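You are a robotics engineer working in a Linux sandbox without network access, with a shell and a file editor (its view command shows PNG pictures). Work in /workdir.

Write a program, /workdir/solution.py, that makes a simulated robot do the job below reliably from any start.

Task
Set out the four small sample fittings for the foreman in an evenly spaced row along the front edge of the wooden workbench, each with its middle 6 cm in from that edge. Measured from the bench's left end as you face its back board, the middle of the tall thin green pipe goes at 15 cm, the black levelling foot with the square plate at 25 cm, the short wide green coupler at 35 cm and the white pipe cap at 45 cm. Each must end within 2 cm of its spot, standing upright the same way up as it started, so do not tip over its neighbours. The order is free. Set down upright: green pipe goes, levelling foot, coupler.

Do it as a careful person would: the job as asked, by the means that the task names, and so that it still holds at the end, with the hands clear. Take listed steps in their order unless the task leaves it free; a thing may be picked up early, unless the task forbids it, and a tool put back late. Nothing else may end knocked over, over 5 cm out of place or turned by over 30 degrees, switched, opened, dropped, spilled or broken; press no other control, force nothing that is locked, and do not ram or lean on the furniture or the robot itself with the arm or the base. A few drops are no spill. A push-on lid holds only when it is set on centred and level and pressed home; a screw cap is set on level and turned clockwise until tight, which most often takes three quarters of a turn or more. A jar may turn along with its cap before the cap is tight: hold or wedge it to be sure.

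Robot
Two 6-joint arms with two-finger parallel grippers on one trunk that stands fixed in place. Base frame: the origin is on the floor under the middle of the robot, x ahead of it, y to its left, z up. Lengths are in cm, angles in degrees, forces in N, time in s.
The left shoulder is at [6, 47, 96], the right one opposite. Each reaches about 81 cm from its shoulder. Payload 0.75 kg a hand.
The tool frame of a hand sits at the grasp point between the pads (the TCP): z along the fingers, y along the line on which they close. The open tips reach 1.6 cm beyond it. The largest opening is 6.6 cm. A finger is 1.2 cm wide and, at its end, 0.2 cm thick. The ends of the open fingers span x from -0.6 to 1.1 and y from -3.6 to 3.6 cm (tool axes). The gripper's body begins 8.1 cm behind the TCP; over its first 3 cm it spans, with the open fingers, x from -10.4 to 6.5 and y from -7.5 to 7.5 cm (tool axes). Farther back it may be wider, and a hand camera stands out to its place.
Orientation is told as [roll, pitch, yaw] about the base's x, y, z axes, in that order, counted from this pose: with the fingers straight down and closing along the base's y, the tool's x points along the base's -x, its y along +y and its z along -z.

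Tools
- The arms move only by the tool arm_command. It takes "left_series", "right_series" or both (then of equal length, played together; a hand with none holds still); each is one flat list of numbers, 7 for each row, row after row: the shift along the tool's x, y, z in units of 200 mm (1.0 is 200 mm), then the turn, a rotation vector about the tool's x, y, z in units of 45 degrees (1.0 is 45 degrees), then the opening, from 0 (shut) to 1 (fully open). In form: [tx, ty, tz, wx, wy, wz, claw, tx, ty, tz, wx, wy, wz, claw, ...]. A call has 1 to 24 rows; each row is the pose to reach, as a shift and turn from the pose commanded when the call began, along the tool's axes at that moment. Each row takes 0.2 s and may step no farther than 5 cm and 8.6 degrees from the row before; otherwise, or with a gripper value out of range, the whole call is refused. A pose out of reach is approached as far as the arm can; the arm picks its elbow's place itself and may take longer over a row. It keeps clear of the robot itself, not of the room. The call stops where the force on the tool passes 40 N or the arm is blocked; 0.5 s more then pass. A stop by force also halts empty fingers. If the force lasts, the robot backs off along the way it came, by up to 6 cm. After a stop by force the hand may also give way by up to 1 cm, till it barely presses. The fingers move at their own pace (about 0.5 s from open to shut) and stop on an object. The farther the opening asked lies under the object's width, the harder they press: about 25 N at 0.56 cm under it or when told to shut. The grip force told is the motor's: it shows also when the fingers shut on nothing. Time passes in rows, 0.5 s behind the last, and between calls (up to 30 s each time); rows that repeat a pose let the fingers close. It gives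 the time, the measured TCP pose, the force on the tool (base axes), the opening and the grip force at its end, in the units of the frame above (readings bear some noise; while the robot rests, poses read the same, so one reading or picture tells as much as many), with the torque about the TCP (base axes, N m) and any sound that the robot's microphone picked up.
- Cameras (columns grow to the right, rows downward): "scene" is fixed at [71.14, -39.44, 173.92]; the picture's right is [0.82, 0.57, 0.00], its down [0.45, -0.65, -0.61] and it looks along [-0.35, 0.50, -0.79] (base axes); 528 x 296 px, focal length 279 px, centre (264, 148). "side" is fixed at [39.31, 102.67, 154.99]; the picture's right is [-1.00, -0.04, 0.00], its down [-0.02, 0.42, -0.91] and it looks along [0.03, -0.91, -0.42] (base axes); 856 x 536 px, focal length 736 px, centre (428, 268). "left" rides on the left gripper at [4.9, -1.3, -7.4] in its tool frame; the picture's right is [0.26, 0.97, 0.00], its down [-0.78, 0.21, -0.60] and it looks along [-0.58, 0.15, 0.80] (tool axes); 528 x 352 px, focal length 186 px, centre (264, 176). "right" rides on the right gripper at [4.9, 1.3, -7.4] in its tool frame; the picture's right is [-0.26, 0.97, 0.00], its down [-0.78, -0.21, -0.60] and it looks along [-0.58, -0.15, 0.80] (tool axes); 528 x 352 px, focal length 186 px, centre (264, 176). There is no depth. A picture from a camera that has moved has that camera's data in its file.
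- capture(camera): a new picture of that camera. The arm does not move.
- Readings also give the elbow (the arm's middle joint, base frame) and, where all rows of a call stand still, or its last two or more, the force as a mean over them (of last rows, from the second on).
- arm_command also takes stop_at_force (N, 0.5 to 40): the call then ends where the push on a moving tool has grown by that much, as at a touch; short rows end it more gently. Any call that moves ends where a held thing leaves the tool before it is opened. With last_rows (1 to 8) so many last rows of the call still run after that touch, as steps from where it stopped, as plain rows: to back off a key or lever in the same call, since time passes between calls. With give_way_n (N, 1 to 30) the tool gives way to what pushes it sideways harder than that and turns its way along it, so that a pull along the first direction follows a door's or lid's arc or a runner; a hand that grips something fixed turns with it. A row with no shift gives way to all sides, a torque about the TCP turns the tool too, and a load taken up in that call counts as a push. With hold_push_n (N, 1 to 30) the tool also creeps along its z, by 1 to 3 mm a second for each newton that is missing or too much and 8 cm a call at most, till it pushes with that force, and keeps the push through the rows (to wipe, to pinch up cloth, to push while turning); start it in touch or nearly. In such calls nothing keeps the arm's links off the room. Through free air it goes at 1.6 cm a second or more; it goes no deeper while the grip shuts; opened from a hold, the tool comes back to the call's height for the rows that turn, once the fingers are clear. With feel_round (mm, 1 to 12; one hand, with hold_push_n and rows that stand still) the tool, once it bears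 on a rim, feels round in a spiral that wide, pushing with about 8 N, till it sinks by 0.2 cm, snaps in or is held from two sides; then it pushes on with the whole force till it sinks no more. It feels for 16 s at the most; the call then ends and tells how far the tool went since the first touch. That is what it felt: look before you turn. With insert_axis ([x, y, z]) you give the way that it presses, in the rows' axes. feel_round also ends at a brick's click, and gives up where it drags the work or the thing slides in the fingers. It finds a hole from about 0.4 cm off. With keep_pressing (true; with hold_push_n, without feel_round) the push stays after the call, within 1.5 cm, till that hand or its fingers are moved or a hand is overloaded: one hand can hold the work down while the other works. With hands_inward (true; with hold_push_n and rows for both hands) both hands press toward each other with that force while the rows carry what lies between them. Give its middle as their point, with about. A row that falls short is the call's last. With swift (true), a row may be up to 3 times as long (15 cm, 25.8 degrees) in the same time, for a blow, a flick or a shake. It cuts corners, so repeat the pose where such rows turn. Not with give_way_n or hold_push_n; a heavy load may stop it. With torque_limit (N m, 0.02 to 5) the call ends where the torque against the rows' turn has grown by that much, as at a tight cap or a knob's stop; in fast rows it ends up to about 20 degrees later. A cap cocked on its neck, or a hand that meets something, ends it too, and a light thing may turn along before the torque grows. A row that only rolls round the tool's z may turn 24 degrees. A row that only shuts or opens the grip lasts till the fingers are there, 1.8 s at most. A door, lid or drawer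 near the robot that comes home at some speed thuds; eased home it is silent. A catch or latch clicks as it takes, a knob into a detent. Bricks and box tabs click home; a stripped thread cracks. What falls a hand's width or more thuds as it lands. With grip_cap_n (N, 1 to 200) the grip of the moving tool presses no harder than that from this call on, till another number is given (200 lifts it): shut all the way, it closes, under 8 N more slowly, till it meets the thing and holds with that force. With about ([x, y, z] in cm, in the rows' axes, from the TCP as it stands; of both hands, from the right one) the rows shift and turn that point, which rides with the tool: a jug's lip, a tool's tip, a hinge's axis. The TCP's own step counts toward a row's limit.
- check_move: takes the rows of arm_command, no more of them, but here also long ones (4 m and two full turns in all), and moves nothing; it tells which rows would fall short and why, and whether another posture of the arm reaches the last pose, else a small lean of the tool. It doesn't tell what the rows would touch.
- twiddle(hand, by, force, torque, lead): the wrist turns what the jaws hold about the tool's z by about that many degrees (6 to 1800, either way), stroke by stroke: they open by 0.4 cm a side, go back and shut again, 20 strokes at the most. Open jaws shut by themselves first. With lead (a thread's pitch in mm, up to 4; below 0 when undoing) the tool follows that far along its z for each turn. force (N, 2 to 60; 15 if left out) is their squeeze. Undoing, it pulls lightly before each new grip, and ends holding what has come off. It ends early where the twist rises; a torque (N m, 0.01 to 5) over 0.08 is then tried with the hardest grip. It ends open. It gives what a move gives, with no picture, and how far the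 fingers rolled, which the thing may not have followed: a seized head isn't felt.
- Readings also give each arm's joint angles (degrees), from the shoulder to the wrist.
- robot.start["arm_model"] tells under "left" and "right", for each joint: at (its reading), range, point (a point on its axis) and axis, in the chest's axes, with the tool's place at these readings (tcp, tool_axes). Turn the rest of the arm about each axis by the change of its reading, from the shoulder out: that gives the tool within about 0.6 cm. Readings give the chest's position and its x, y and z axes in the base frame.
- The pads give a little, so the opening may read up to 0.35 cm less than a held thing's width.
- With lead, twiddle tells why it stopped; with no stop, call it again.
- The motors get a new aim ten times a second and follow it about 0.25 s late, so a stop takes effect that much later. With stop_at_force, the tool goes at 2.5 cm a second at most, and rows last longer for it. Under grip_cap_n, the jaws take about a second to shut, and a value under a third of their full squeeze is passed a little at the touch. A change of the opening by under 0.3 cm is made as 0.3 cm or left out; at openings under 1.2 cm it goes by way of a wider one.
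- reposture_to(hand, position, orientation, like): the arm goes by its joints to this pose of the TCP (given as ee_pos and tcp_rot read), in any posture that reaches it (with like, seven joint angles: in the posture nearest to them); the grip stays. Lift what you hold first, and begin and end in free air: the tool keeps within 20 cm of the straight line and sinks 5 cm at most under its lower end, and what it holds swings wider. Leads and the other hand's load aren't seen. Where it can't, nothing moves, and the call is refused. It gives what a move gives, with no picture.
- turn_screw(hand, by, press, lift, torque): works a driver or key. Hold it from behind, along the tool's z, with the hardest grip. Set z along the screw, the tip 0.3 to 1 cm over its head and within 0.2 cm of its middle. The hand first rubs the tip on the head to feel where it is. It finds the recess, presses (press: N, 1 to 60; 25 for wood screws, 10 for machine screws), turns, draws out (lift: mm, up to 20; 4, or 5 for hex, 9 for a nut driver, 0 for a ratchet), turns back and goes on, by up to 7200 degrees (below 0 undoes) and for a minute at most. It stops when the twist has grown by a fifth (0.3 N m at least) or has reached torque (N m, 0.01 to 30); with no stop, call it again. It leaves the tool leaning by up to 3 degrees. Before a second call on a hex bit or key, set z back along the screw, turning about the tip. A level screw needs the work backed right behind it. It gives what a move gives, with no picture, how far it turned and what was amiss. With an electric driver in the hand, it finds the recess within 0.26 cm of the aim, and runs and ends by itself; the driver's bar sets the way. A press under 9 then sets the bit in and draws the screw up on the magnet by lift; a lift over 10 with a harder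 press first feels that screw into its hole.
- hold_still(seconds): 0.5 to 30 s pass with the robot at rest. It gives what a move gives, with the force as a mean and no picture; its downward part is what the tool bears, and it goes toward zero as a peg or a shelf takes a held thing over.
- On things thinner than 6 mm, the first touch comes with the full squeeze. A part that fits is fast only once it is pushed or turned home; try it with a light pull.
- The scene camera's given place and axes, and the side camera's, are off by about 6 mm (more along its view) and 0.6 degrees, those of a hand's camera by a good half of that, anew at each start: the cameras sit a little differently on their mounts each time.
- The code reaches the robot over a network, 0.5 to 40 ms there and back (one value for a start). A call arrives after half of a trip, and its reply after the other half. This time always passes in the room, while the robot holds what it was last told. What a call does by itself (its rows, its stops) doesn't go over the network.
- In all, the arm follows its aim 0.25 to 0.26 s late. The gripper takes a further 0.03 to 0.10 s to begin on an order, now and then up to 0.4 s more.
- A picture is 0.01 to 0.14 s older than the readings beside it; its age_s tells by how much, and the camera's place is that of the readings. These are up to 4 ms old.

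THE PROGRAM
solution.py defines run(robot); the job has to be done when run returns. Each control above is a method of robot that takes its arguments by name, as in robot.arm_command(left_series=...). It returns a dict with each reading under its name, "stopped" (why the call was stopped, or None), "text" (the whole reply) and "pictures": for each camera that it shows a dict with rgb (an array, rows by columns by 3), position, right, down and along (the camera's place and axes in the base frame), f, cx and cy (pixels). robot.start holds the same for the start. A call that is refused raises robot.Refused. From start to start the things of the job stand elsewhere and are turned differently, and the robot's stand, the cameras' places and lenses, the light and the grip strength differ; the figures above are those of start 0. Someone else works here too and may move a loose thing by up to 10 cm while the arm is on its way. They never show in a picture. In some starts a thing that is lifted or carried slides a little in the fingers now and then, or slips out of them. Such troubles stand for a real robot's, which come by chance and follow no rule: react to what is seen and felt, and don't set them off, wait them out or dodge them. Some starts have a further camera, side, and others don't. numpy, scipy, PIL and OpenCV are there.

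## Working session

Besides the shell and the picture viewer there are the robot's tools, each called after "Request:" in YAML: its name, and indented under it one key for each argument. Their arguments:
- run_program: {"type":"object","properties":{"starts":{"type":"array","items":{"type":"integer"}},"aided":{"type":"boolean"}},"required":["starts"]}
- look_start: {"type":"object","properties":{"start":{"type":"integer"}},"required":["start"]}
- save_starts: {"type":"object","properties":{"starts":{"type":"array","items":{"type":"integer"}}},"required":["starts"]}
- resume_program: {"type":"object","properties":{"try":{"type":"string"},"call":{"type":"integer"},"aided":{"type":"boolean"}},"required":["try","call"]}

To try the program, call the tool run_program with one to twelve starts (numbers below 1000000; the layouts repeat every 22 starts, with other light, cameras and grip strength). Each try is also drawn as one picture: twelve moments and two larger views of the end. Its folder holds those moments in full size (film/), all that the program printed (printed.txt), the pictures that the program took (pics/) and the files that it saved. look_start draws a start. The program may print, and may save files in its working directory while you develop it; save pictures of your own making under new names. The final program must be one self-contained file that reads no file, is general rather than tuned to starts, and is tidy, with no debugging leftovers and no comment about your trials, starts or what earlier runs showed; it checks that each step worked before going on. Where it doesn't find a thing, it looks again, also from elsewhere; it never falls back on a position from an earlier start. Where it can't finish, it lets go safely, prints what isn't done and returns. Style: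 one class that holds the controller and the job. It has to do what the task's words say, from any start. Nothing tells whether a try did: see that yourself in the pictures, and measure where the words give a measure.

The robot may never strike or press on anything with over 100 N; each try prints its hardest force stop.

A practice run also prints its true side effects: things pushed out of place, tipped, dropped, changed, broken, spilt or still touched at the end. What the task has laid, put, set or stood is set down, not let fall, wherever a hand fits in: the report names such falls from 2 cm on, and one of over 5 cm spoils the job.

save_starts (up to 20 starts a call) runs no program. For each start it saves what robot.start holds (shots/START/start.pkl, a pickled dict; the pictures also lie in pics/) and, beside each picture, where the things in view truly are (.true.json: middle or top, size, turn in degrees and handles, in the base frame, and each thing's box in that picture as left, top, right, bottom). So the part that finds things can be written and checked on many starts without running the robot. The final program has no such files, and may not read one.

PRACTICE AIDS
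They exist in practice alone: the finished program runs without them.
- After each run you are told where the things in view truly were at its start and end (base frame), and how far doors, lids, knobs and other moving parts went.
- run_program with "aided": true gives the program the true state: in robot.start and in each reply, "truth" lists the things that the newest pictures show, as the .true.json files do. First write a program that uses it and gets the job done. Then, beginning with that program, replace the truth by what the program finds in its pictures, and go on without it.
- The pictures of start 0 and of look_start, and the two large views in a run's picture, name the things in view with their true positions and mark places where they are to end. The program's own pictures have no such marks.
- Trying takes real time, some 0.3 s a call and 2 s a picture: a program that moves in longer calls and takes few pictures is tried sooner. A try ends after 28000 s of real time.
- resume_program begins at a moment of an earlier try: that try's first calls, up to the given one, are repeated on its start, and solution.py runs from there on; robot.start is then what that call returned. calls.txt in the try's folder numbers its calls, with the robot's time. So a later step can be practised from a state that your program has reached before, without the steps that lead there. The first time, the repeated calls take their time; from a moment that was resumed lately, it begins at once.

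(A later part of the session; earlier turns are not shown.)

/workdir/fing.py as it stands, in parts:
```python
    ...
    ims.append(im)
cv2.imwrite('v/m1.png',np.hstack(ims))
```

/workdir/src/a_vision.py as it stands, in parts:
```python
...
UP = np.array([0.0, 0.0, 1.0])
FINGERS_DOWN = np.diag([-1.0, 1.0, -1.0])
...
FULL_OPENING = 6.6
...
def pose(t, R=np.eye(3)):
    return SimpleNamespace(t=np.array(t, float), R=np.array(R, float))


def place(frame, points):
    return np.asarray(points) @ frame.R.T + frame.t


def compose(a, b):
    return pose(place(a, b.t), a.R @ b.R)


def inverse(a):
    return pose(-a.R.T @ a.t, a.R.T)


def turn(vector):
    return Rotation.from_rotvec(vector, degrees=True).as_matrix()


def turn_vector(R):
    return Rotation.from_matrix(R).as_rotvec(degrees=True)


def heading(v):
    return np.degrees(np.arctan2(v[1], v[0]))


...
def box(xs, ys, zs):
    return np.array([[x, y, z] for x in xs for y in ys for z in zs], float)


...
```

```bash
cd /workdir; cat > src/b_arm.py <<'E'


# ---------------------------------------------------------------- the robot's shape

JOINTS = [0, 1, 3, 4, 5, 6]
JOINT_FRICTION = np.array([0.22, 1.1, 0.45, 0.25, 0.3, 0.25])
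JOINT_SAG = np.array([0.0, -0.6, 0.2, 0.0, -0.6, 0.0])
WRIST_LENGTH = 20.0


def finger_solids(opening):
    gap = opening / 2 + 0.18
    finger = np.vstack([box((-0.58, 0.7), (gap, gap + 0.24), (1.6,)),
                        box((-1.75, 2.2), (gap, gap + 2.7), (-5.0,))])
    return [finger, finger * [1, -1, 1]]


def hand_solids(opening):
    """Fingers, their slides, the rail, the camera, the block in front and the wrist, in tool axes."""
    slide = box((-2.2, 2.4), (opening / 2 - 0.8, opening / 2 + 4.0), (-5.0, -8.1))
    return finger_solids(opening) + [
        slide, slide * [1, -1, 1],
        box((-2.8, 2.8), (-7.5, 7.5), (-8.1, -11.0)),
        box((2.8, 6.5), (-2.8, 2.8), (-6.4, -9.5)),
        box((-10.6, -2.8), (-2.6, 2.6), (-8.1, -13.5)),
        box((-3.5, 3.5), (-3.5, 3.5), (-11.0, -23.0))]


def tool_pose(point, yaw, tilt):
    """The fingers lean by tilt from straight down toward the heading yaw, and close level."""
    return pose(point, turn(yaw * UP) @ turn([0, -tilt, 0]) @ FINGERS_DOWN)


def backed(tool, distance):
    return pose(tool.t - distance * tool.R[:, 2], tool.R)


def raised(tool, height):
    return pose(tool.t + height * UP, tool.R)


def forward(arm, angles):
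    """The tool's pose at these joint angles, with a point on each joint's axis and that axis."""
    frame, points, axes = arm.chest, [], []
    for point, axis, R in zip(arm.points, arm.axes, turn(arm.axes * (angles - arm.zero)[:, None])):
        points.append(place(frame, point))
        axes.append(frame.R @ axis)
        frame = compose(frame, pose(point - R @ point, R))
    return compose(frame, arm.tcp), np.array(points), np.array(axes)


def solve(arm, target, angles):
    """The joint angles, near the given ones, that put the tool at the target."""
    for _ in range(30):
        tool, points, axes = forward(arm, angles)
        miss = np.r_[target.t - tool.t, 0.3 * turn_vector(target.R @ tool.R.T)]
        if np.abs(miss).max() < 0.005:
            break
        J = np.c_[np.radians(np.cross(axes, tool.t - points)), 0.3 * axes].T
        step = np.linalg.solve(J.T @ J + 1e-4 * np.eye(6), J.T @ miss)
        angles = np.clip(angles + step * min(1, 15 / np.abs(step).max()), *arm.limits)
    return angles


def arm_solids(arm, angles, tool):
    points = forward(arm, angles)[1]
    joints = [points[1] - 8 * UP, points[1], points[2], points[4]]
    knots = np.vstack([np.linspace(a, b, 4, endpoint=False) for a, b in zip(joints, joints[1:])] + [joints[-1]])
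    cube = box(*[(-4.5, 4.5)] * 3) @ turn(heading(points[4] - points[1]) * UP).T
    return ([np.vstack([a + cube, b + cube]) for a, b in zip(knots, knots[1:])]
            + [place(tool, solid) for solid in hand_solids(arm.opening)])


def sweep(arm, start, end, step):
    """Poses from start to end, round the shoulder, at most step apart and easing in and out."""
    a, b = start.t - arm.shoulder, end.t - arm.shoulder
    swing = heading(b) - heading(a)
    polar = np.array([[np.hypot(*v[:2]), heading(v), v[2]] for v in (a, b)])
    spin = turn_vector(turn(-swing * UP) @ end.R @ start.R.T)
    length = max(np.linalg.norm(b - a), 0.45 * np.linalg.norm(spin), 0.5 * abs(swing))
    count = int(np.ceil(1.3 * length / step + 1e-6))
    poses = []
    for k in np.arange(1, count + 1) / count:
        k -= 0.3 * np.sin(2 * np.pi * k) / (2 * np.pi)
        radius, angle, height = polar[0] + k * (polar[1] - polar[0])
        poses.append(pose(arm.shoulder + turn(angle * UP) @ [radius, 0, height],
                          turn(k * swing * UP) @ turn(k * spin) @ start.R))
    return poses
E
cat > src/c_ctrl.py <<'E'


class FittingRow:
    """The controller of both arms, and the job."""

    def __init__(self, robot):
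        self.robot = robot
        self.reading = robot.start
        self.arms = [self.make_arm(side) for side in ("left", "right")]
        self.cameras = {name: self.camera_pose(picture) for name, picture in robot.start["pictures"].items()
                        if name not in ("left", "right")}
        self.bench = None
        self.things = {}

    # ------------------------------------------------------------ moving

    @staticmethod
    def camera_pose(picture):
        axes = np.array([picture["right"], picture["down"], picture["along"]]).T
        return pose(picture["position"], Rotation.from_matrix(axes).as_matrix())

    def make_arm(self, side):
        model = self.reading["arm_model"][side]
        axes = np.array(model["axis"])[JOINTS]
        arm = SimpleNamespace(
            side=side, chest=pose(self.reading["chest position"], np.transpose(self.reading["chest axes"])),
            points=np.array(model["point"])[JOINTS], axes=axes / np.linalg.norm(axes, axis=1, keepdims=True),
            zero=np.array(model["at"])[JOINTS], limits=np.array(model["range"])[JOINTS].T,
            tcp=pose(model["tcp"], Rotation.from_matrix(np.transpose(model["tool_axes"])).as_matrix()),
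            sag=JOINT_SAG.copy(), way=np.zeros(6), opening=FULL_OPENING, offset=pose([0, 0, 0]),
            mount=None)
        arm.shoulder = place(arm.chest, arm.points[1])
        arm.length = np.linalg.norm(arm.points[[2, 4]] - arm.points[[1, 2]], axis=1).sum()
        arm.aim = self.read_tool(arm)
        arm.mount = compose(inverse(arm.aim), self.camera_pose(self.reading["pictures"][side]))
        return arm

    def read_tool(self, arm):
        R = Rotation.from_euler("xyz", self.reading[arm.side + "_tcp_rot"], degrees=True).as_matrix()
        return pose(self.reading[arm.side + "_ee_pos"], R @ FINGERS_DOWN)

    def tool(self, arm):
        """Where the tool is in the map: its reading, corrected by its camera's last fix."""
        return compose(self.read_tool(arm), arm.offset)

    def angles(self, arm):
        return solve(arm, self.read_tool(arm), np.array(self.reading[arm.side + "_joint angles"])[JOINTS])

    def send(self, arm, aims, openings):
        """Plays poses as rows, split where a step is too long; False if the call was stopped."""
        rows, last = [], arm.aim
        for aim, opening in zip(aims, openings):
            spin = turn_vector(aim.R @ last.R.T)
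            count = int(max(np.linalg.norm(aim.t - last.t) / 4.8, np.linalg.norm(spin) / 8.3)) + 1
            rows += [(pose(last.t + k * (aim.t - last.t), turn(k * spin) @ last.R), opening)
                     for k in np.arange(1, count + 1) / count]
            last = aim
        for first in range(0, len(rows), 24):
            series = []
            for aim, opening in rows[first:first + 24]:
                step = compose(inverse(arm.aim), aim)
                series += [*step.t / 20, *turn_vector(step.R) / 45, opening / FULL_OPENING]
            self.reading = self.robot.arm_command(**{arm.side + "_series": [float(v) for v in series]})
            arm.aim, arm.opening = aim, opening
            if self.reading["stopped"]:
                arm.aim, arm.way = forward(arm, self.angles(arm) + arm.sag)[0], np.zeros(6)
                return False
        return True

    def move(self, arm, *targets, step=3.5, within=None):
        """Moves through poses of the map; with within, corrects the end till it is that near.

        Each joint is aimed past its goal by its sag and, in the way it runs, by its friction.
        """
        for _ in range(4):
            angles, start, aims = self.angles(arm), self.tool(arm), []
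            for target in targets:
                for point in sweep(arm, start, target, step):
                    before, angles = angles, solve(arm, compose(point, inverse(arm.offset)), angles)
                    arm.way = np.where(np.abs(angles - before) > 0.04, np.sign(angles - before), arm.way)
                    aims.append(forward(arm, angles + arm.sag + JOINT_FRICTION * arm.way)[0])
                start = target
            if not self.send(arm, aims, [arm.opening] * len(aims)):
                return False
            arm.sag = np.clip(arm.sag + angles - self.angles(arm), JOINT_SAG - 2.5, JOINT_SAG + 2.5)
            targets = targets[-1:]
            if within is None or np.linalg.norm(self.tool(arm).t - start.t) <= within:
                break
        return True

    def set_fingers(self, arm, *openings):
        return self.send(arm, [arm.aim] * len(openings), openings)
E
cat > src/x_exp2.py <<'E'

import pickle
def run(robot):
    j=FittingRow(robot); log=[]
    C={0:(40,30),1:(35,10),13:(35,15),59:(40,30)}
    T={t['name']:np.array(t['centre']) for t in robot.start['truth'] if 'centre' in t}
    key={63.4:0,44.3:1,56.4:13,50.7:59}[T['pipe stub'][0]]; cx,cy=C[key]
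    def go(arm,*t,**k):
        j.move(arm,*t,**k); e=j.tool(arm)
        print(arm.side,'t',j.reading['time_s'],'err',np.round(e.t-t[-1].t,2),np.round(turn_vector(e.R@t[-1].R.T),1),'sag',np.round(arm.sag,1),j.reading['stopped'])
    def snap(arm,tag):
        r=robot.capture(camera=arm.side); log.append(dict(tag=tag,side=arm.side,pic=r['pictures'][arm.side],reading={k:v for k,v in j.reading.items() if k!='pictures'},opening=arm.opening))
    def park(arm):
        az=60*np.sign(arm.shoulder[1]); go(arm,tool_pose(arm.shoulder+turn(az*UP)@[26,0,14],az,0))
    for arm in j.arms: park(arm)
    fixed={c:robot.capture(camera=c)['pictures'][c] for c in j.cameras}; parked={k:v for k,v in j.reading.items() if k!='pictures'}
    for arm,views in zip(j.arms,([((cx+3,cy-6,118),0,10),((cx+3,cy-2,114),-50,15),((cx+8,cy-6,114),-70,10)],[((cx+3,cy-40,118),0,10),((cx+3,cy-48,114),40,15),((cx+8,cy-48,114),70,10)])):
        for p,yaw,tilt in views:
            go(arm,tool_pose(p,yaw,tilt)); snap(arm,f'{yaw} {tilt}')
            if yaw in(0,-50,40):
                j.set_fingers(arm,0,0,0); snap(arm,f'{yaw} {tilt} shut'); j.set_fingers(arm,6.6,6.6,6.6)
        for nm in (['pipe stub'] if arm.side=='left' else ['pipe coupler','pipe cap','levelling foot']):
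            c=T[nm]; g=tool_pose([c[0],c[1],2*c[2]-91.5],heading(c-arm.shoulder),42 if arm.side=='left' else 32)
            top=backed(g,12); top.t[2]=108
            go(arm,top); snap(arm,nm+' top')
            for b in (9,5): go(arm,backed(g,b)); go(arm,backed(g,b)); snap(arm,f'{nm} {b}')
            go(arm,top)
        park(arm)
    pickle.dump((log,fixed,parked,T,(cx,cy),robot.start),open('log.pkl','wb'))
E
cat src/a_vision.py src/b_arm.py src/c_ctrl.py src/x_exp2.py > solution.py; python3 -c "import solution"
```

```text
(no output)
```

Request:
run_program:
  starts: [1,13,59]
  aided: true

```text
start 1: the program ran to its end; ended at 79 s after 68 calls; force stops 0; side effects: none; picture: runs/006_start1/film.png
truly, at the start (base frame, cm): pipe stub middle [44.3, 3.9, 94.5], turned -151.0 degrees; levelling foot middle [45.6, -17.4, 93.7], turned 132.0 degrees; pipe coupler middle [61.2, -40.2, 92.1], turned -54.0 degrees; pipe cap middle [56.5, -23.9, 91.8], turned -19.0 degrees; drill driver chuck middle [66.9, -49.0, 111.7], turned to -0.0 degrees (shut 0.0, open 360.0); laser distance meter clear button middle [66.2, -13.6, 93.3], slid to -0.0 (shut 0.0, open 0.4)
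truly, at the end (base frame, cm): pipe stub middle [44.3, 3.9, 94.5], turned -151.0 degrees; levelling foot middle [45.6, -17.4, 93.7], turned 132.0 degrees; pipe coupler middle [61.2, -40.2, 92.1], turned -54.0 degrees; pipe cap middle [56.5, -23.9, 91.8], turned -19.0 degrees
truly, parts that move: drill driver chuck turns from 0 (shut) to 360 (open) degrees: -0 at the start, -0 to -0 on the way, -0 at the end; laser distance meter clear button slides from 0 (shut) to 4 (open) mm: -0 at the start, -0 to -0 on the way, -0 at the end; laser distance meter measure button slides from 0 (shut) to 4 (open) mm: -0 at the start, -0 to -0 on the way, -0 at the end; laser level switch turns from 0 (shut) to 50 (open) degrees: -0 at the start, -0 to -0 on the way, -0 at the end; moisture meter power button slides from 0 (shut) to 4 (open) mm: -0 at the start, -0 to -0 on the way, -0 at the end; drill driver trigger slides from 0 (shut) to 8 (open) mm: -0 at the start, -0 to -0 on the way, -0 at the end; drill driver direction switch slides from 0 (shut) to 12 (open) mm: 0 at the start, 0 to 0 on the way, 0 at the end; drill driver battery latch turns from 0 (shut) to 50 (open) degrees: 0 at the start, 0 to 0 on the way, 0 at the end
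0.6] sag [-0.2  0.2 -0.6 -0.1  0.2 -0.5] None
left t 31.8 err [-0.06  0.05 -0.04] [ 0.4  0.1 -0.1] sag [-0.2  0.2 -0.4  0.2 -0.3 -0.5] None
left t 32.5 err [ 0.14 -0.1  -0.06] [-0.3 -0.1 -0.1] sag [-0.1 -0.  -0.3 -0.2  0.1 -0.1] None
left t 33.8 err [0.29 0.36 0.21] [-0.1 -0.2  0.5] sag [ 0.4  0.2 -0.3 -0.1  0.1 -0.2] None
left t 39.2 err [ 0.23  0.21 -0.73] [-1.5 -0.  -0.6] sag [ 0.8 -1.  -0.6 -0.9  0.3  0.7] None
right t 43.1 err [ 0.19  0.23 -0.49] [-0.7  0.1 -0. ] sag [ 0.2 -0.7 -0.3 -0.1  0.1  0.1] None
right t 48.5 err [-0.26 -0.09  0.59] [ 0.7 -0.6 -0.3] sag [ 0.5  0.  -0.1 -0.6 -0.2  0.1] None
right t 53.2 err [ 0.23  0.07 -0.53] [-0.4  0.8  0. ] sag [ 0.4 -0.8 -0.  -0.4 -0.2 -0. ] None
right t 56.0 err [-0.05  0.22 -0.21] [0.  0.4 0.5] sag [ 0.2 -1.  -0.  -0.7 -0.4  0.4] None
right t 57.1 err [-0.06 -0.22  0.21] [-0.3 -0.  -0.2] sag [ 0.3 -0.7  0.  -0.2 -0.7  0.1] None
right t 57.8 err [ 0.02  0.25 -0.17] [ 0.  -0.3  0.1] sag [-0.  -0.8 -0.4  0.   0.  -0.3] None
right t 58.7 err [ 0.18 -0.03  0.17] [0.3 0.1 0.2] sag [ 0.2 -1.   0.4 -0.7 -0.6  0.5] None
right t 59.4 err [ 0.04  0.1  -0.04] [ 0.  -0.1  0.1] sag [ 0.1 -1.1  0.4 -0.7 -0.4  0.4] None
right t 61.0 err [-0.11 -0.04  0.09] [-0.2 -0.1 -0. ] sag [ 0.  -0.8  0.2 -0.5 -0.4  0.3] None
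right t 62.7 err [ 0.17 -0.1   0.45] [ 0.5 -0.4 -0.4] sag [ 0.3 -0.7  0.7 -0.6 -0.4  0.1] None
right t 64.0 err [-0.14  0.11 -0.82] [-0.9  0.3  0.4] sag [-0.1 -1.3  0.1  0.3  0.1 -0.2] None
right t 64.7 err [ 0.01 -0.04  0.18] [ 0.4 -0.2 -0.1] sag [-0.  -1.  -0.  -0.   0.2 -0.2] None
right t 65.6 err [ 0.12 -0.08 -0.03] [0.  0.1 0.2] sag [ 0.2 -1.2  0.3 -0.5  0.   0.5] None
right t 66.4 err [ 0.03 -0.08  0.14] [-0.1 -0.2  0.2] sag [ 0.3 -1.1  0.3 -0.5 -0.   0.9] None
right t 67.9 err [-0.29  0.25  0.29] [-0.1  0.1 -0.2] sag [-0.3 -0.8  0.6  0.1 -0.7 -0.2] None
right t 69.4 err [-0.01 -0.1   0.17] [ 0.6 -0.3 -0.2] sag [-0.1 -0.4  0.2 -0.1 -0.1 -0.2] None
right t 70.3 err [ 0.14  0.05 -0.38] [-0.6  0.2  0.2] sag [-0.1 -1.   0.4  0.1 -0.2 -0. ] None
right t 71.0 err [-0.22 -0.01  0.14] [ 0.3 -0.3 -0.2] sag [-0.4 -0.4 -0.2  0.4  0.2 -0.6] None
right t 72.0 err [ 0.09 -0.09 -0.28] [-0.2  0.3 -0.3] sag [-0.2 -0.8 -0.2  0.5  0.1 -0.8] None
right t 72.8 err [-0.13  0.01  0.24] [ 0.2 -0.2  0.6] sag [-0.2 -0.4 -0.3 -0.1  0.2  0.1] None
right t 74.1 err [ 0.11 -0.    0.24] [-0.3 -0.3 -0.4] sag [-0.4 -0.5  0.3  0.8 -0.3 -0.7] None
right t 78.7 err [ 0.04  0.21 -0.38] [ 1.1 -1.3  0.8] sag [ 0.6 -0.3 -0.6 -0.9  0.1  0.9] None

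start 13: the program ran to its end; ended at 77 s after 67 calls; force stops 0; side effects: none; picture: runs/006_start13/film.png
truly, at the start (base frame, cm): pipe stub middle [56.4, 10.5, 94.5], turned -93.0 degrees; levelling foot middle [58.1, -8.2, 93.7], turned 72.0 degrees; pipe coupler middle [54.1, -38.0, 92.1], turned 157.0 degrees; pipe cap middle [48.2, -23.4, 91.8], turned 171.0 degrees; moisture meter power button middle [67.2, -21.3, 93.5], slid to -0.0 (shut 0.0, open 0.4); drill driver chuck middle [66.9, -44.0, 111.7], turned to -0.0 degrees (shut 0.0, open 360.0); laser distance meter clear button middle [66.2, -8.6, 93.3], slid to -0.0 (shut 0.0, open 0.4); moisture meter middle [69.6, -20.9, 91.5], turned -80.0 degrees; laser distance meter measure button middle [69.2, -8.9, 93.3], slid to -0.0 (shut 0.0, open 0.4); drill driver trigger middle [72.4, -42.0, 106.6], slid to -0.0 (shut 0.0, open 0.8); laser distance meter middle [70.0, -9.0, 91.4], turned -96.0 degrees; drill driver battery latch middle [69.1, -43.1, 93.8], turned to 0.0 degrees (shut 0.0, open 50.0); drill driver direction switch middle [74.5, -41.8, 108.5], slid to 0.0 (shut 0.0, open 1.2); drill driver middle [75.8, -40.7, 104.9], turned 110.0 degrees
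truly, at the end (base frame, cm): pipe stub middle [56.4, 10.5, 94.5], turned -93.0 degrees; levelling foot middle [58.1, -8.2, 93.7], turned 72.0 degrees; pipe coupler middle [54.1, -38.0, 92.1], turned 157.0 degrees; pipe cap middle [48.2, -23.4, 91.8], turned 171.0 degrees
truly, parts that move: moisture meter power button slides from 0 (shut) to 4 (open) mm: -0 at the start, -0 to -0 on the way, -0 at the end; drill driver chuck turns from 0 (shut) to 360 (open) degrees: -0 at the start, -0 to -0 on the way, -0 at the end; laser distance meter clear button slides from 0 (shut) to 4 (open) mm: -0 at the start, -0 to -0 on the way, -0 at the end; laser distance meter measure button slides from 0 (shut) to 4 (open) mm: -0 at the start, -0 to -0 on the way, -0 at the end; drill driver trigger slides from 0 (shut) to 8 (open) mm: -0 at the start, -0 to -0 on the way, -0 at the end; drill driver battery latch turns from 0 (shut) to 50 (open) degrees: 0 at the start, 0 to 0 on the way, 0 at the end; drill driver direction switch slides from 0 (shut) to 12 (open) mm: 0 at the start, 0 to 0 on the way, 0 at the end; left screw slides from 0 (shut) to 31 (open) mm: 0 at the start, 0 to 0 on the way, 0 at the end
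2 -0.3] sag [-0.2 -0.8 -0.7  1.4  0.3 -0.5] None
left t 27.1 err [0.02 0.06 0.11] [ 0.1  0.3 -0.2] sag [-0.  -0.9 -0.3  0.8 -0.3  0.2] None
left t 27.8 err [ 0.02 -0.07 -0.15] [ 0.1 -0.1  0.3] sag [-0.3 -1.  -0.3  1.6 -0.2 -0.8] None
left t 29.1 err [-0.19 -0.01  0.09] [-0.3 -0.2  0.1] sag [-0.4 -0.6 -0.9  1.7  0.3 -1.1] None
left t 34.5 err [ 0.38 -0.36  0.74] [-0.2 -2.8 -1.3] sag [ 0.4  0.2 -0.2 -0.9 -0.   0.8] None
right t 38.8 err [ 0.12  0.36 -0.02] [-0.5 -0.6 -0.6] sag [ 0.1 -0.7  0.1  0.1 -0.3 -0.1] None
right t 44.1 err [-0.1  -0.11  0.54] [ 0.8 -0.6 -0.1] sag [ 0.5 -0.1  0.4 -0.5 -0.3  0.1] None
right t 48.9 err [ 0.08  0.11 -0.66] [-0.3  1.   0.1] sag [ 0.4 -0.7 -0.  -0.5 -0.3  0.1] None
right t 51.5 err [-0.24  0.08  0.55] [ 0.1 -0.7  0.4] sag [ 0.3  0.1 -0.1 -0.8 -0.4  0.4] None
right t 52.8 err [ 0.05  0.19 -0.48] [-0.2  0.4  0.2] sag [ 0.  -0.5 -0.2 -0.6 -0.1  0.4] None
right t 53.5 err [-0.04  0.02  0.23] [-0.  -0.2  0. ] sag [-0.  -0.2 -0.2 -0.5 -0.2  0.3] None
right t 54.4 err [ 0.   -0.09 -0.18] [ 0.3 -0.1 -0. ] sag [ 0.2 -0.3 -0.5 -1.1  0.3  0.8] None
right t 55.1 err [-0.07  0.03  0.01] [-0.3  0.1 -0.1] sag [ 0.  -0.2 -0.4 -0.5 -0.   0.3] None
right t 56.7 err [-0.1  -0.16  0.24] [ 0.1 -0.2 -0. ] sag [ 0.3  0.1 -0.4 -0.7 -0.2  0.6] None
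right t 58.6 err [0.18 0.08 0.4 ] [ 0.  -0.9 -0.4] sag [-0.   0.2 -0.   0.2  0.1 -0.3] None
right t 59.9 err [-0.15  0.09 -0.49] [-0.1  1.   0.3] sag [-0.  -0.3 -0.1 -0.5 -0.2  0.3] None
right t 60.6 err [ 0.1  -0.08  0.22] [ 0.  -0.6 -0.4] sag [-0.1 -0.1 -0.1  0.2  0.1 -0.5] None
right t 61.8 err [-0.11  0.01 -0.4 ] [-0.   0.4  0.2] sag [-0.  -0.4 -0.4 -0.3  0.3  0. ] None
right t 62.6 err [ 0.04 -0.12  0.31] [-0.3 -0.  -0.4] sag [-0.1 -0.1 -0.   0.5 -0.4 -0.8] None
right t 64.1 err [ 0.05 -0.03 -0.16] [ 0.6 -0.2  0.5] sag [ 0.4  0.1 -0.7 -0.6  0.6  0.3] None
right t 66.0 err [-0.07  0.24 -0.54] [-0.8  0.6 -0.2] sag [-0.  -0.8  0.   0.  -0.3 -0.3] None
right t 66.9 err [0.15 0.04 0.14] [0.1 0.1 0.2] sag [ 0.1 -1.2  0.9 -0.2 -0.8  0. ] None
right t 67.6 err [ 0.07  0.05 -0.26] [-0.2 -0.2  0.3] sag [ 0.1 -1.4  0.7 -0.1 -0.4  0.3] None
right t 68.6 err [-0.32  0.12  0.13] [ 0.3  0.1 -0.3] sag [-0.2 -0.8 -0.   0.  -0.1 -0.4] None
right t 69.4 err [ 0.23 -0.24  0.03] [0.1 0.1 0.2] sag [ 0.2 -0.9  0.2 -0.5 -0.3  0.3] None
right t 70.7 err [-0.18  0.18 -0.06] [-0.4 -0.2 -0.2] sag [-0.3 -0.9  0.1  0.4 -0.3 -0.5] None
right t 76.7 err [-0.14  0.22 -0.09] [ 0.5 -1.6  0.1] sag [ 1.  -0.2 -0.8 -1.3  0.2  0.7] None

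start 59: the program ran to its end; ended at 81 s after 68 calls; force stops 0; side effects: none; picture: runs/006_start59/film.png
truly, at the start (base frame, cm): pipe stub middle [50.7, 8.4, 94.5], turned 97.0 degrees; levelling foot middle [50.1, -3.1, 93.7], turned -68.0 degrees; pipe coupler middle [52.4, -26.3, 92.1], turned -137.0 degrees; pipe cap middle [56.6, -13.7, 91.8], turned 119.0 degrees; drill driver chuck middle [71.9, -29.0, 111.7], turned to -0.0 degrees (shut 0.0, open 360.0)
truly, at the end (base frame, cm): pipe stub middle [50.7, 8.4, 94.5], turned 97.0 degrees; levelling foot middle [50.1, -3.1, 93.7], turned -68.0 degrees; pipe coupler middle [52.4, -26.3, 92.1], turned -137.0 degrees; pipe cap middle [56.6, -13.7, 91.8], turned 119.0 degrees
truly, parts that move: drill driver chuck turns from 0 (shut) to 360 (open) degrees: -0 at the start, -0 to -0 on the way, -0 at the end; laser distance meter clear button slides from 0 (shut) to 4 (open) mm: -0 at the start, -0 to -0 on the way, -0 at the end; laser distance meter measure button slides from 0 (shut) to 4 (open) mm: -0 at the start, -0 to -0 on the way, -0 at the end; laser level switch turns from 0 (shut) to 50 (open) degrees: -0 at the start, -0 to -0 on the way, -0 at the end; moisture meter power button slides from 0 (shut) to 4 (open) mm: -0 at the start, -0 to -0 on the way, -0 at the end; drill driver trigger slides from 0 (shut) to 8 (open) mm: -0 at the start, -0 to -0 on the way, -0 at the end; drill driver direction switch slides from 0 (shut) to 12 (open) mm: 0 at the start, 0 to 0 on the way, 0 at the end; drill driver battery latch turns from 0 (shut) to 50 (open) degrees: 0 at the start, 0 to 0 on the way, 0 at the end
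] sag [ 0.  -0.3  0.2 -0.8 -0.5  0.4] None
left t 29.4 err [ 0.01  0.2  -0.29] [ 0.4 -0.   0.2] sag [ 0.1 -0.3 -0.3 -0.2 -0.2  0.1] None
left t 30.2 err [-0.2  -0.23 -0.12] [ 0.2  0.1 -0.2] sag [-0.3 -0.4 -0.2 -0.  -0.3 -0.2] None
left t 31.6 err [0.21 0.27 0.36] [-0.2 -0.2  0.2] sag [ 0.2 -0.2  0.  -0.3 -0.5  0.2] None
left t 36.8 err [-0.23  0.12 -0.54] [-1.  -0.7 -0.1] sag [ 1.6 -0.4 -0.8 -1.3  0.   1.6] None
right t 43.1 err [-2.8  -1.64 -1.99] [ 2.  -2.  -0.6] sag [-0.  -3.1  2.7  0.5 -3.1  0.6] None
right t 49.0 err [-0.38  0.01  0.88] [ 2.5 -1.8 -0.7] sag [-0.1 -0.4 -0.  -0.1 -0.1 -0.3] None
right t 53.8 err [-0.25 -0.43 -0.58] [ 0.3  0.2 -0.1] sag [ 0.3 -2.   2.7 -0.8 -1.5 -0.5] None
right t 56.4 err [-0.72 -0.48 -0.23] [-0.5 -0.8  0.8] sag [ 0.4 -0.2  0.  -0.5 -0.1  0.5] None
right t 57.6 err [-0.07  0.25 -0.44] [0.2 0.6 0.2] sag [ 0.3 -0.7 -0.  -1.1 -0.1  0.8] None
right t 58.3 err [-0.03 -0.25  0.05] [-0.2 -0.1 -0.2] sag [ 0.5 -0.4 -0.2 -0.9 -0.1  0.8] None
right t 59.2 err [-0.18  0.24 -0.16] [ 0.3 -0.1 -0. ] sag [ 0.2 -0.4 -0.7 -1.   0.5  0.4] None
right t 60.0 err [ 0.11 -0.1   0.01] [-0.3 -0.1  0. ] sag [ 0.2 -0.5 -0.6 -0.6  0.5  0.3] None
right t 61.5 err [ 0.01 -0.16  0.45] [ 0.  -0.3 -0.1] sag [ 0.4 -0.2 -0.2 -0.5  0.1  0.4] None
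right t 63.1 err [-0.06  0.3  -0.44] [-0.2  0.5  0.3] sag [ 0.1 -0.7 -0.1 -0.6 -0.   0.4] None
right t 64.3 err [ 0.16 -0.14  0.32] [-0.1 -0.1  0. ] sag [ 0.3 -0.7  0.6 -0.6 -0.6  0.7] None
right t 65.0 err [-0.02  0.12 -0.13] [ 0.   0.1 -0. ] sag [ 0.2 -0.9  0.7 -0.6 -0.6  0.5] None
right t 66.0 err [ 0.13  0.05 -0.01] [ 0.3 -0.2 -0.1] sag [ 0.3 -1.   0.7 -0.9 -0.3  0.6] None
right t 66.7 err [ 0.02 -0.1  -0.17] [-0.2  0.3 -0.1] sag [ 0.4 -1.2  0.8 -0.9 -0.5  0.7] None
right t 68.2 err [ 0.   -0.09  0.22] [-0.2 -0.2 -0.2] sag [ 0.4 -1.   0.9 -0.5 -0.7  0.4] None
right t 69.8 err [-0.15  0.02 -0.23] [-0.1  0.1  0.1] sag [ 0.2 -0.9  0.4 -0.5 -0.4  0.4] None
right t 70.7 err [0.01 0.25 0.07] [ 0.3 -0.2  0.3] sag [ 0.1 -1.1  0.7 -0.7 -0.3  0.6] None
right t 71.4 err [ 0.11 -0.09 -0.17] [-0.5 -0.2 -0.7] sag [-0.  -1.3  0.7  0.4 -0.3 -0.5] None
right t 72.4 err [-0.16 -0.01  0.34] [ 0.3 -0.   0.4] sag [-0.  -0.8  0.5 -0.1 -0.4  0.1] None
right t 73.1 err [ 0.13 -0.04  0.14] [ 0.3 -0.   0.1] sag [ 0.2 -0.8  0.7 -0.5 -0.4  0.5] None
right t 74.5 err [-0.2  -0.08 -0.34] [-0.2  0.1 -0.2] sag [ 0.  -0.4 -0.4 -0.1  0.2  0. ] None
right t 80.6 err [-0.27  0.2  -0.23] [ 1.  -0.3 -0.5] sag [ 0.9 -0.3 -1.  -0.8 -0.1  0.3] None
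```

```bash
cd /workdir; python3 - <<'E'
import pickle, numpy as np, cv2
L=pickle.load(open('runs/006_start13/log.pkl','rb'))[0]
ims=[]
for r in L:
    if r['tag'][0] in '-0123456789':
        im=r['pic']['rgb'][:,:,::-1].copy(); cv2.putText(im,r['side']+' '+r['tag'],(5,20),0,0.6,(0,0,255),2); ims.append(cv2.resize(im,None,fx=.75,fy=.75,interpolation=cv2.INTER_AREA))
F=pickle.load(open('runs/006_start13/log.pkl','rb'))[1]
ims+=[cv2.resize(F[c]['rgb'][:,:,::-1],ims[0].shape[1::-1],interpolation=cv2.INTER_AREA) for c in F]
cv2.imwrite('v/m1.png',np.vstack([np.hstack(ims[i:i+4]) for i in range(0,12,4)]))
E
```

```text
(no output)
```

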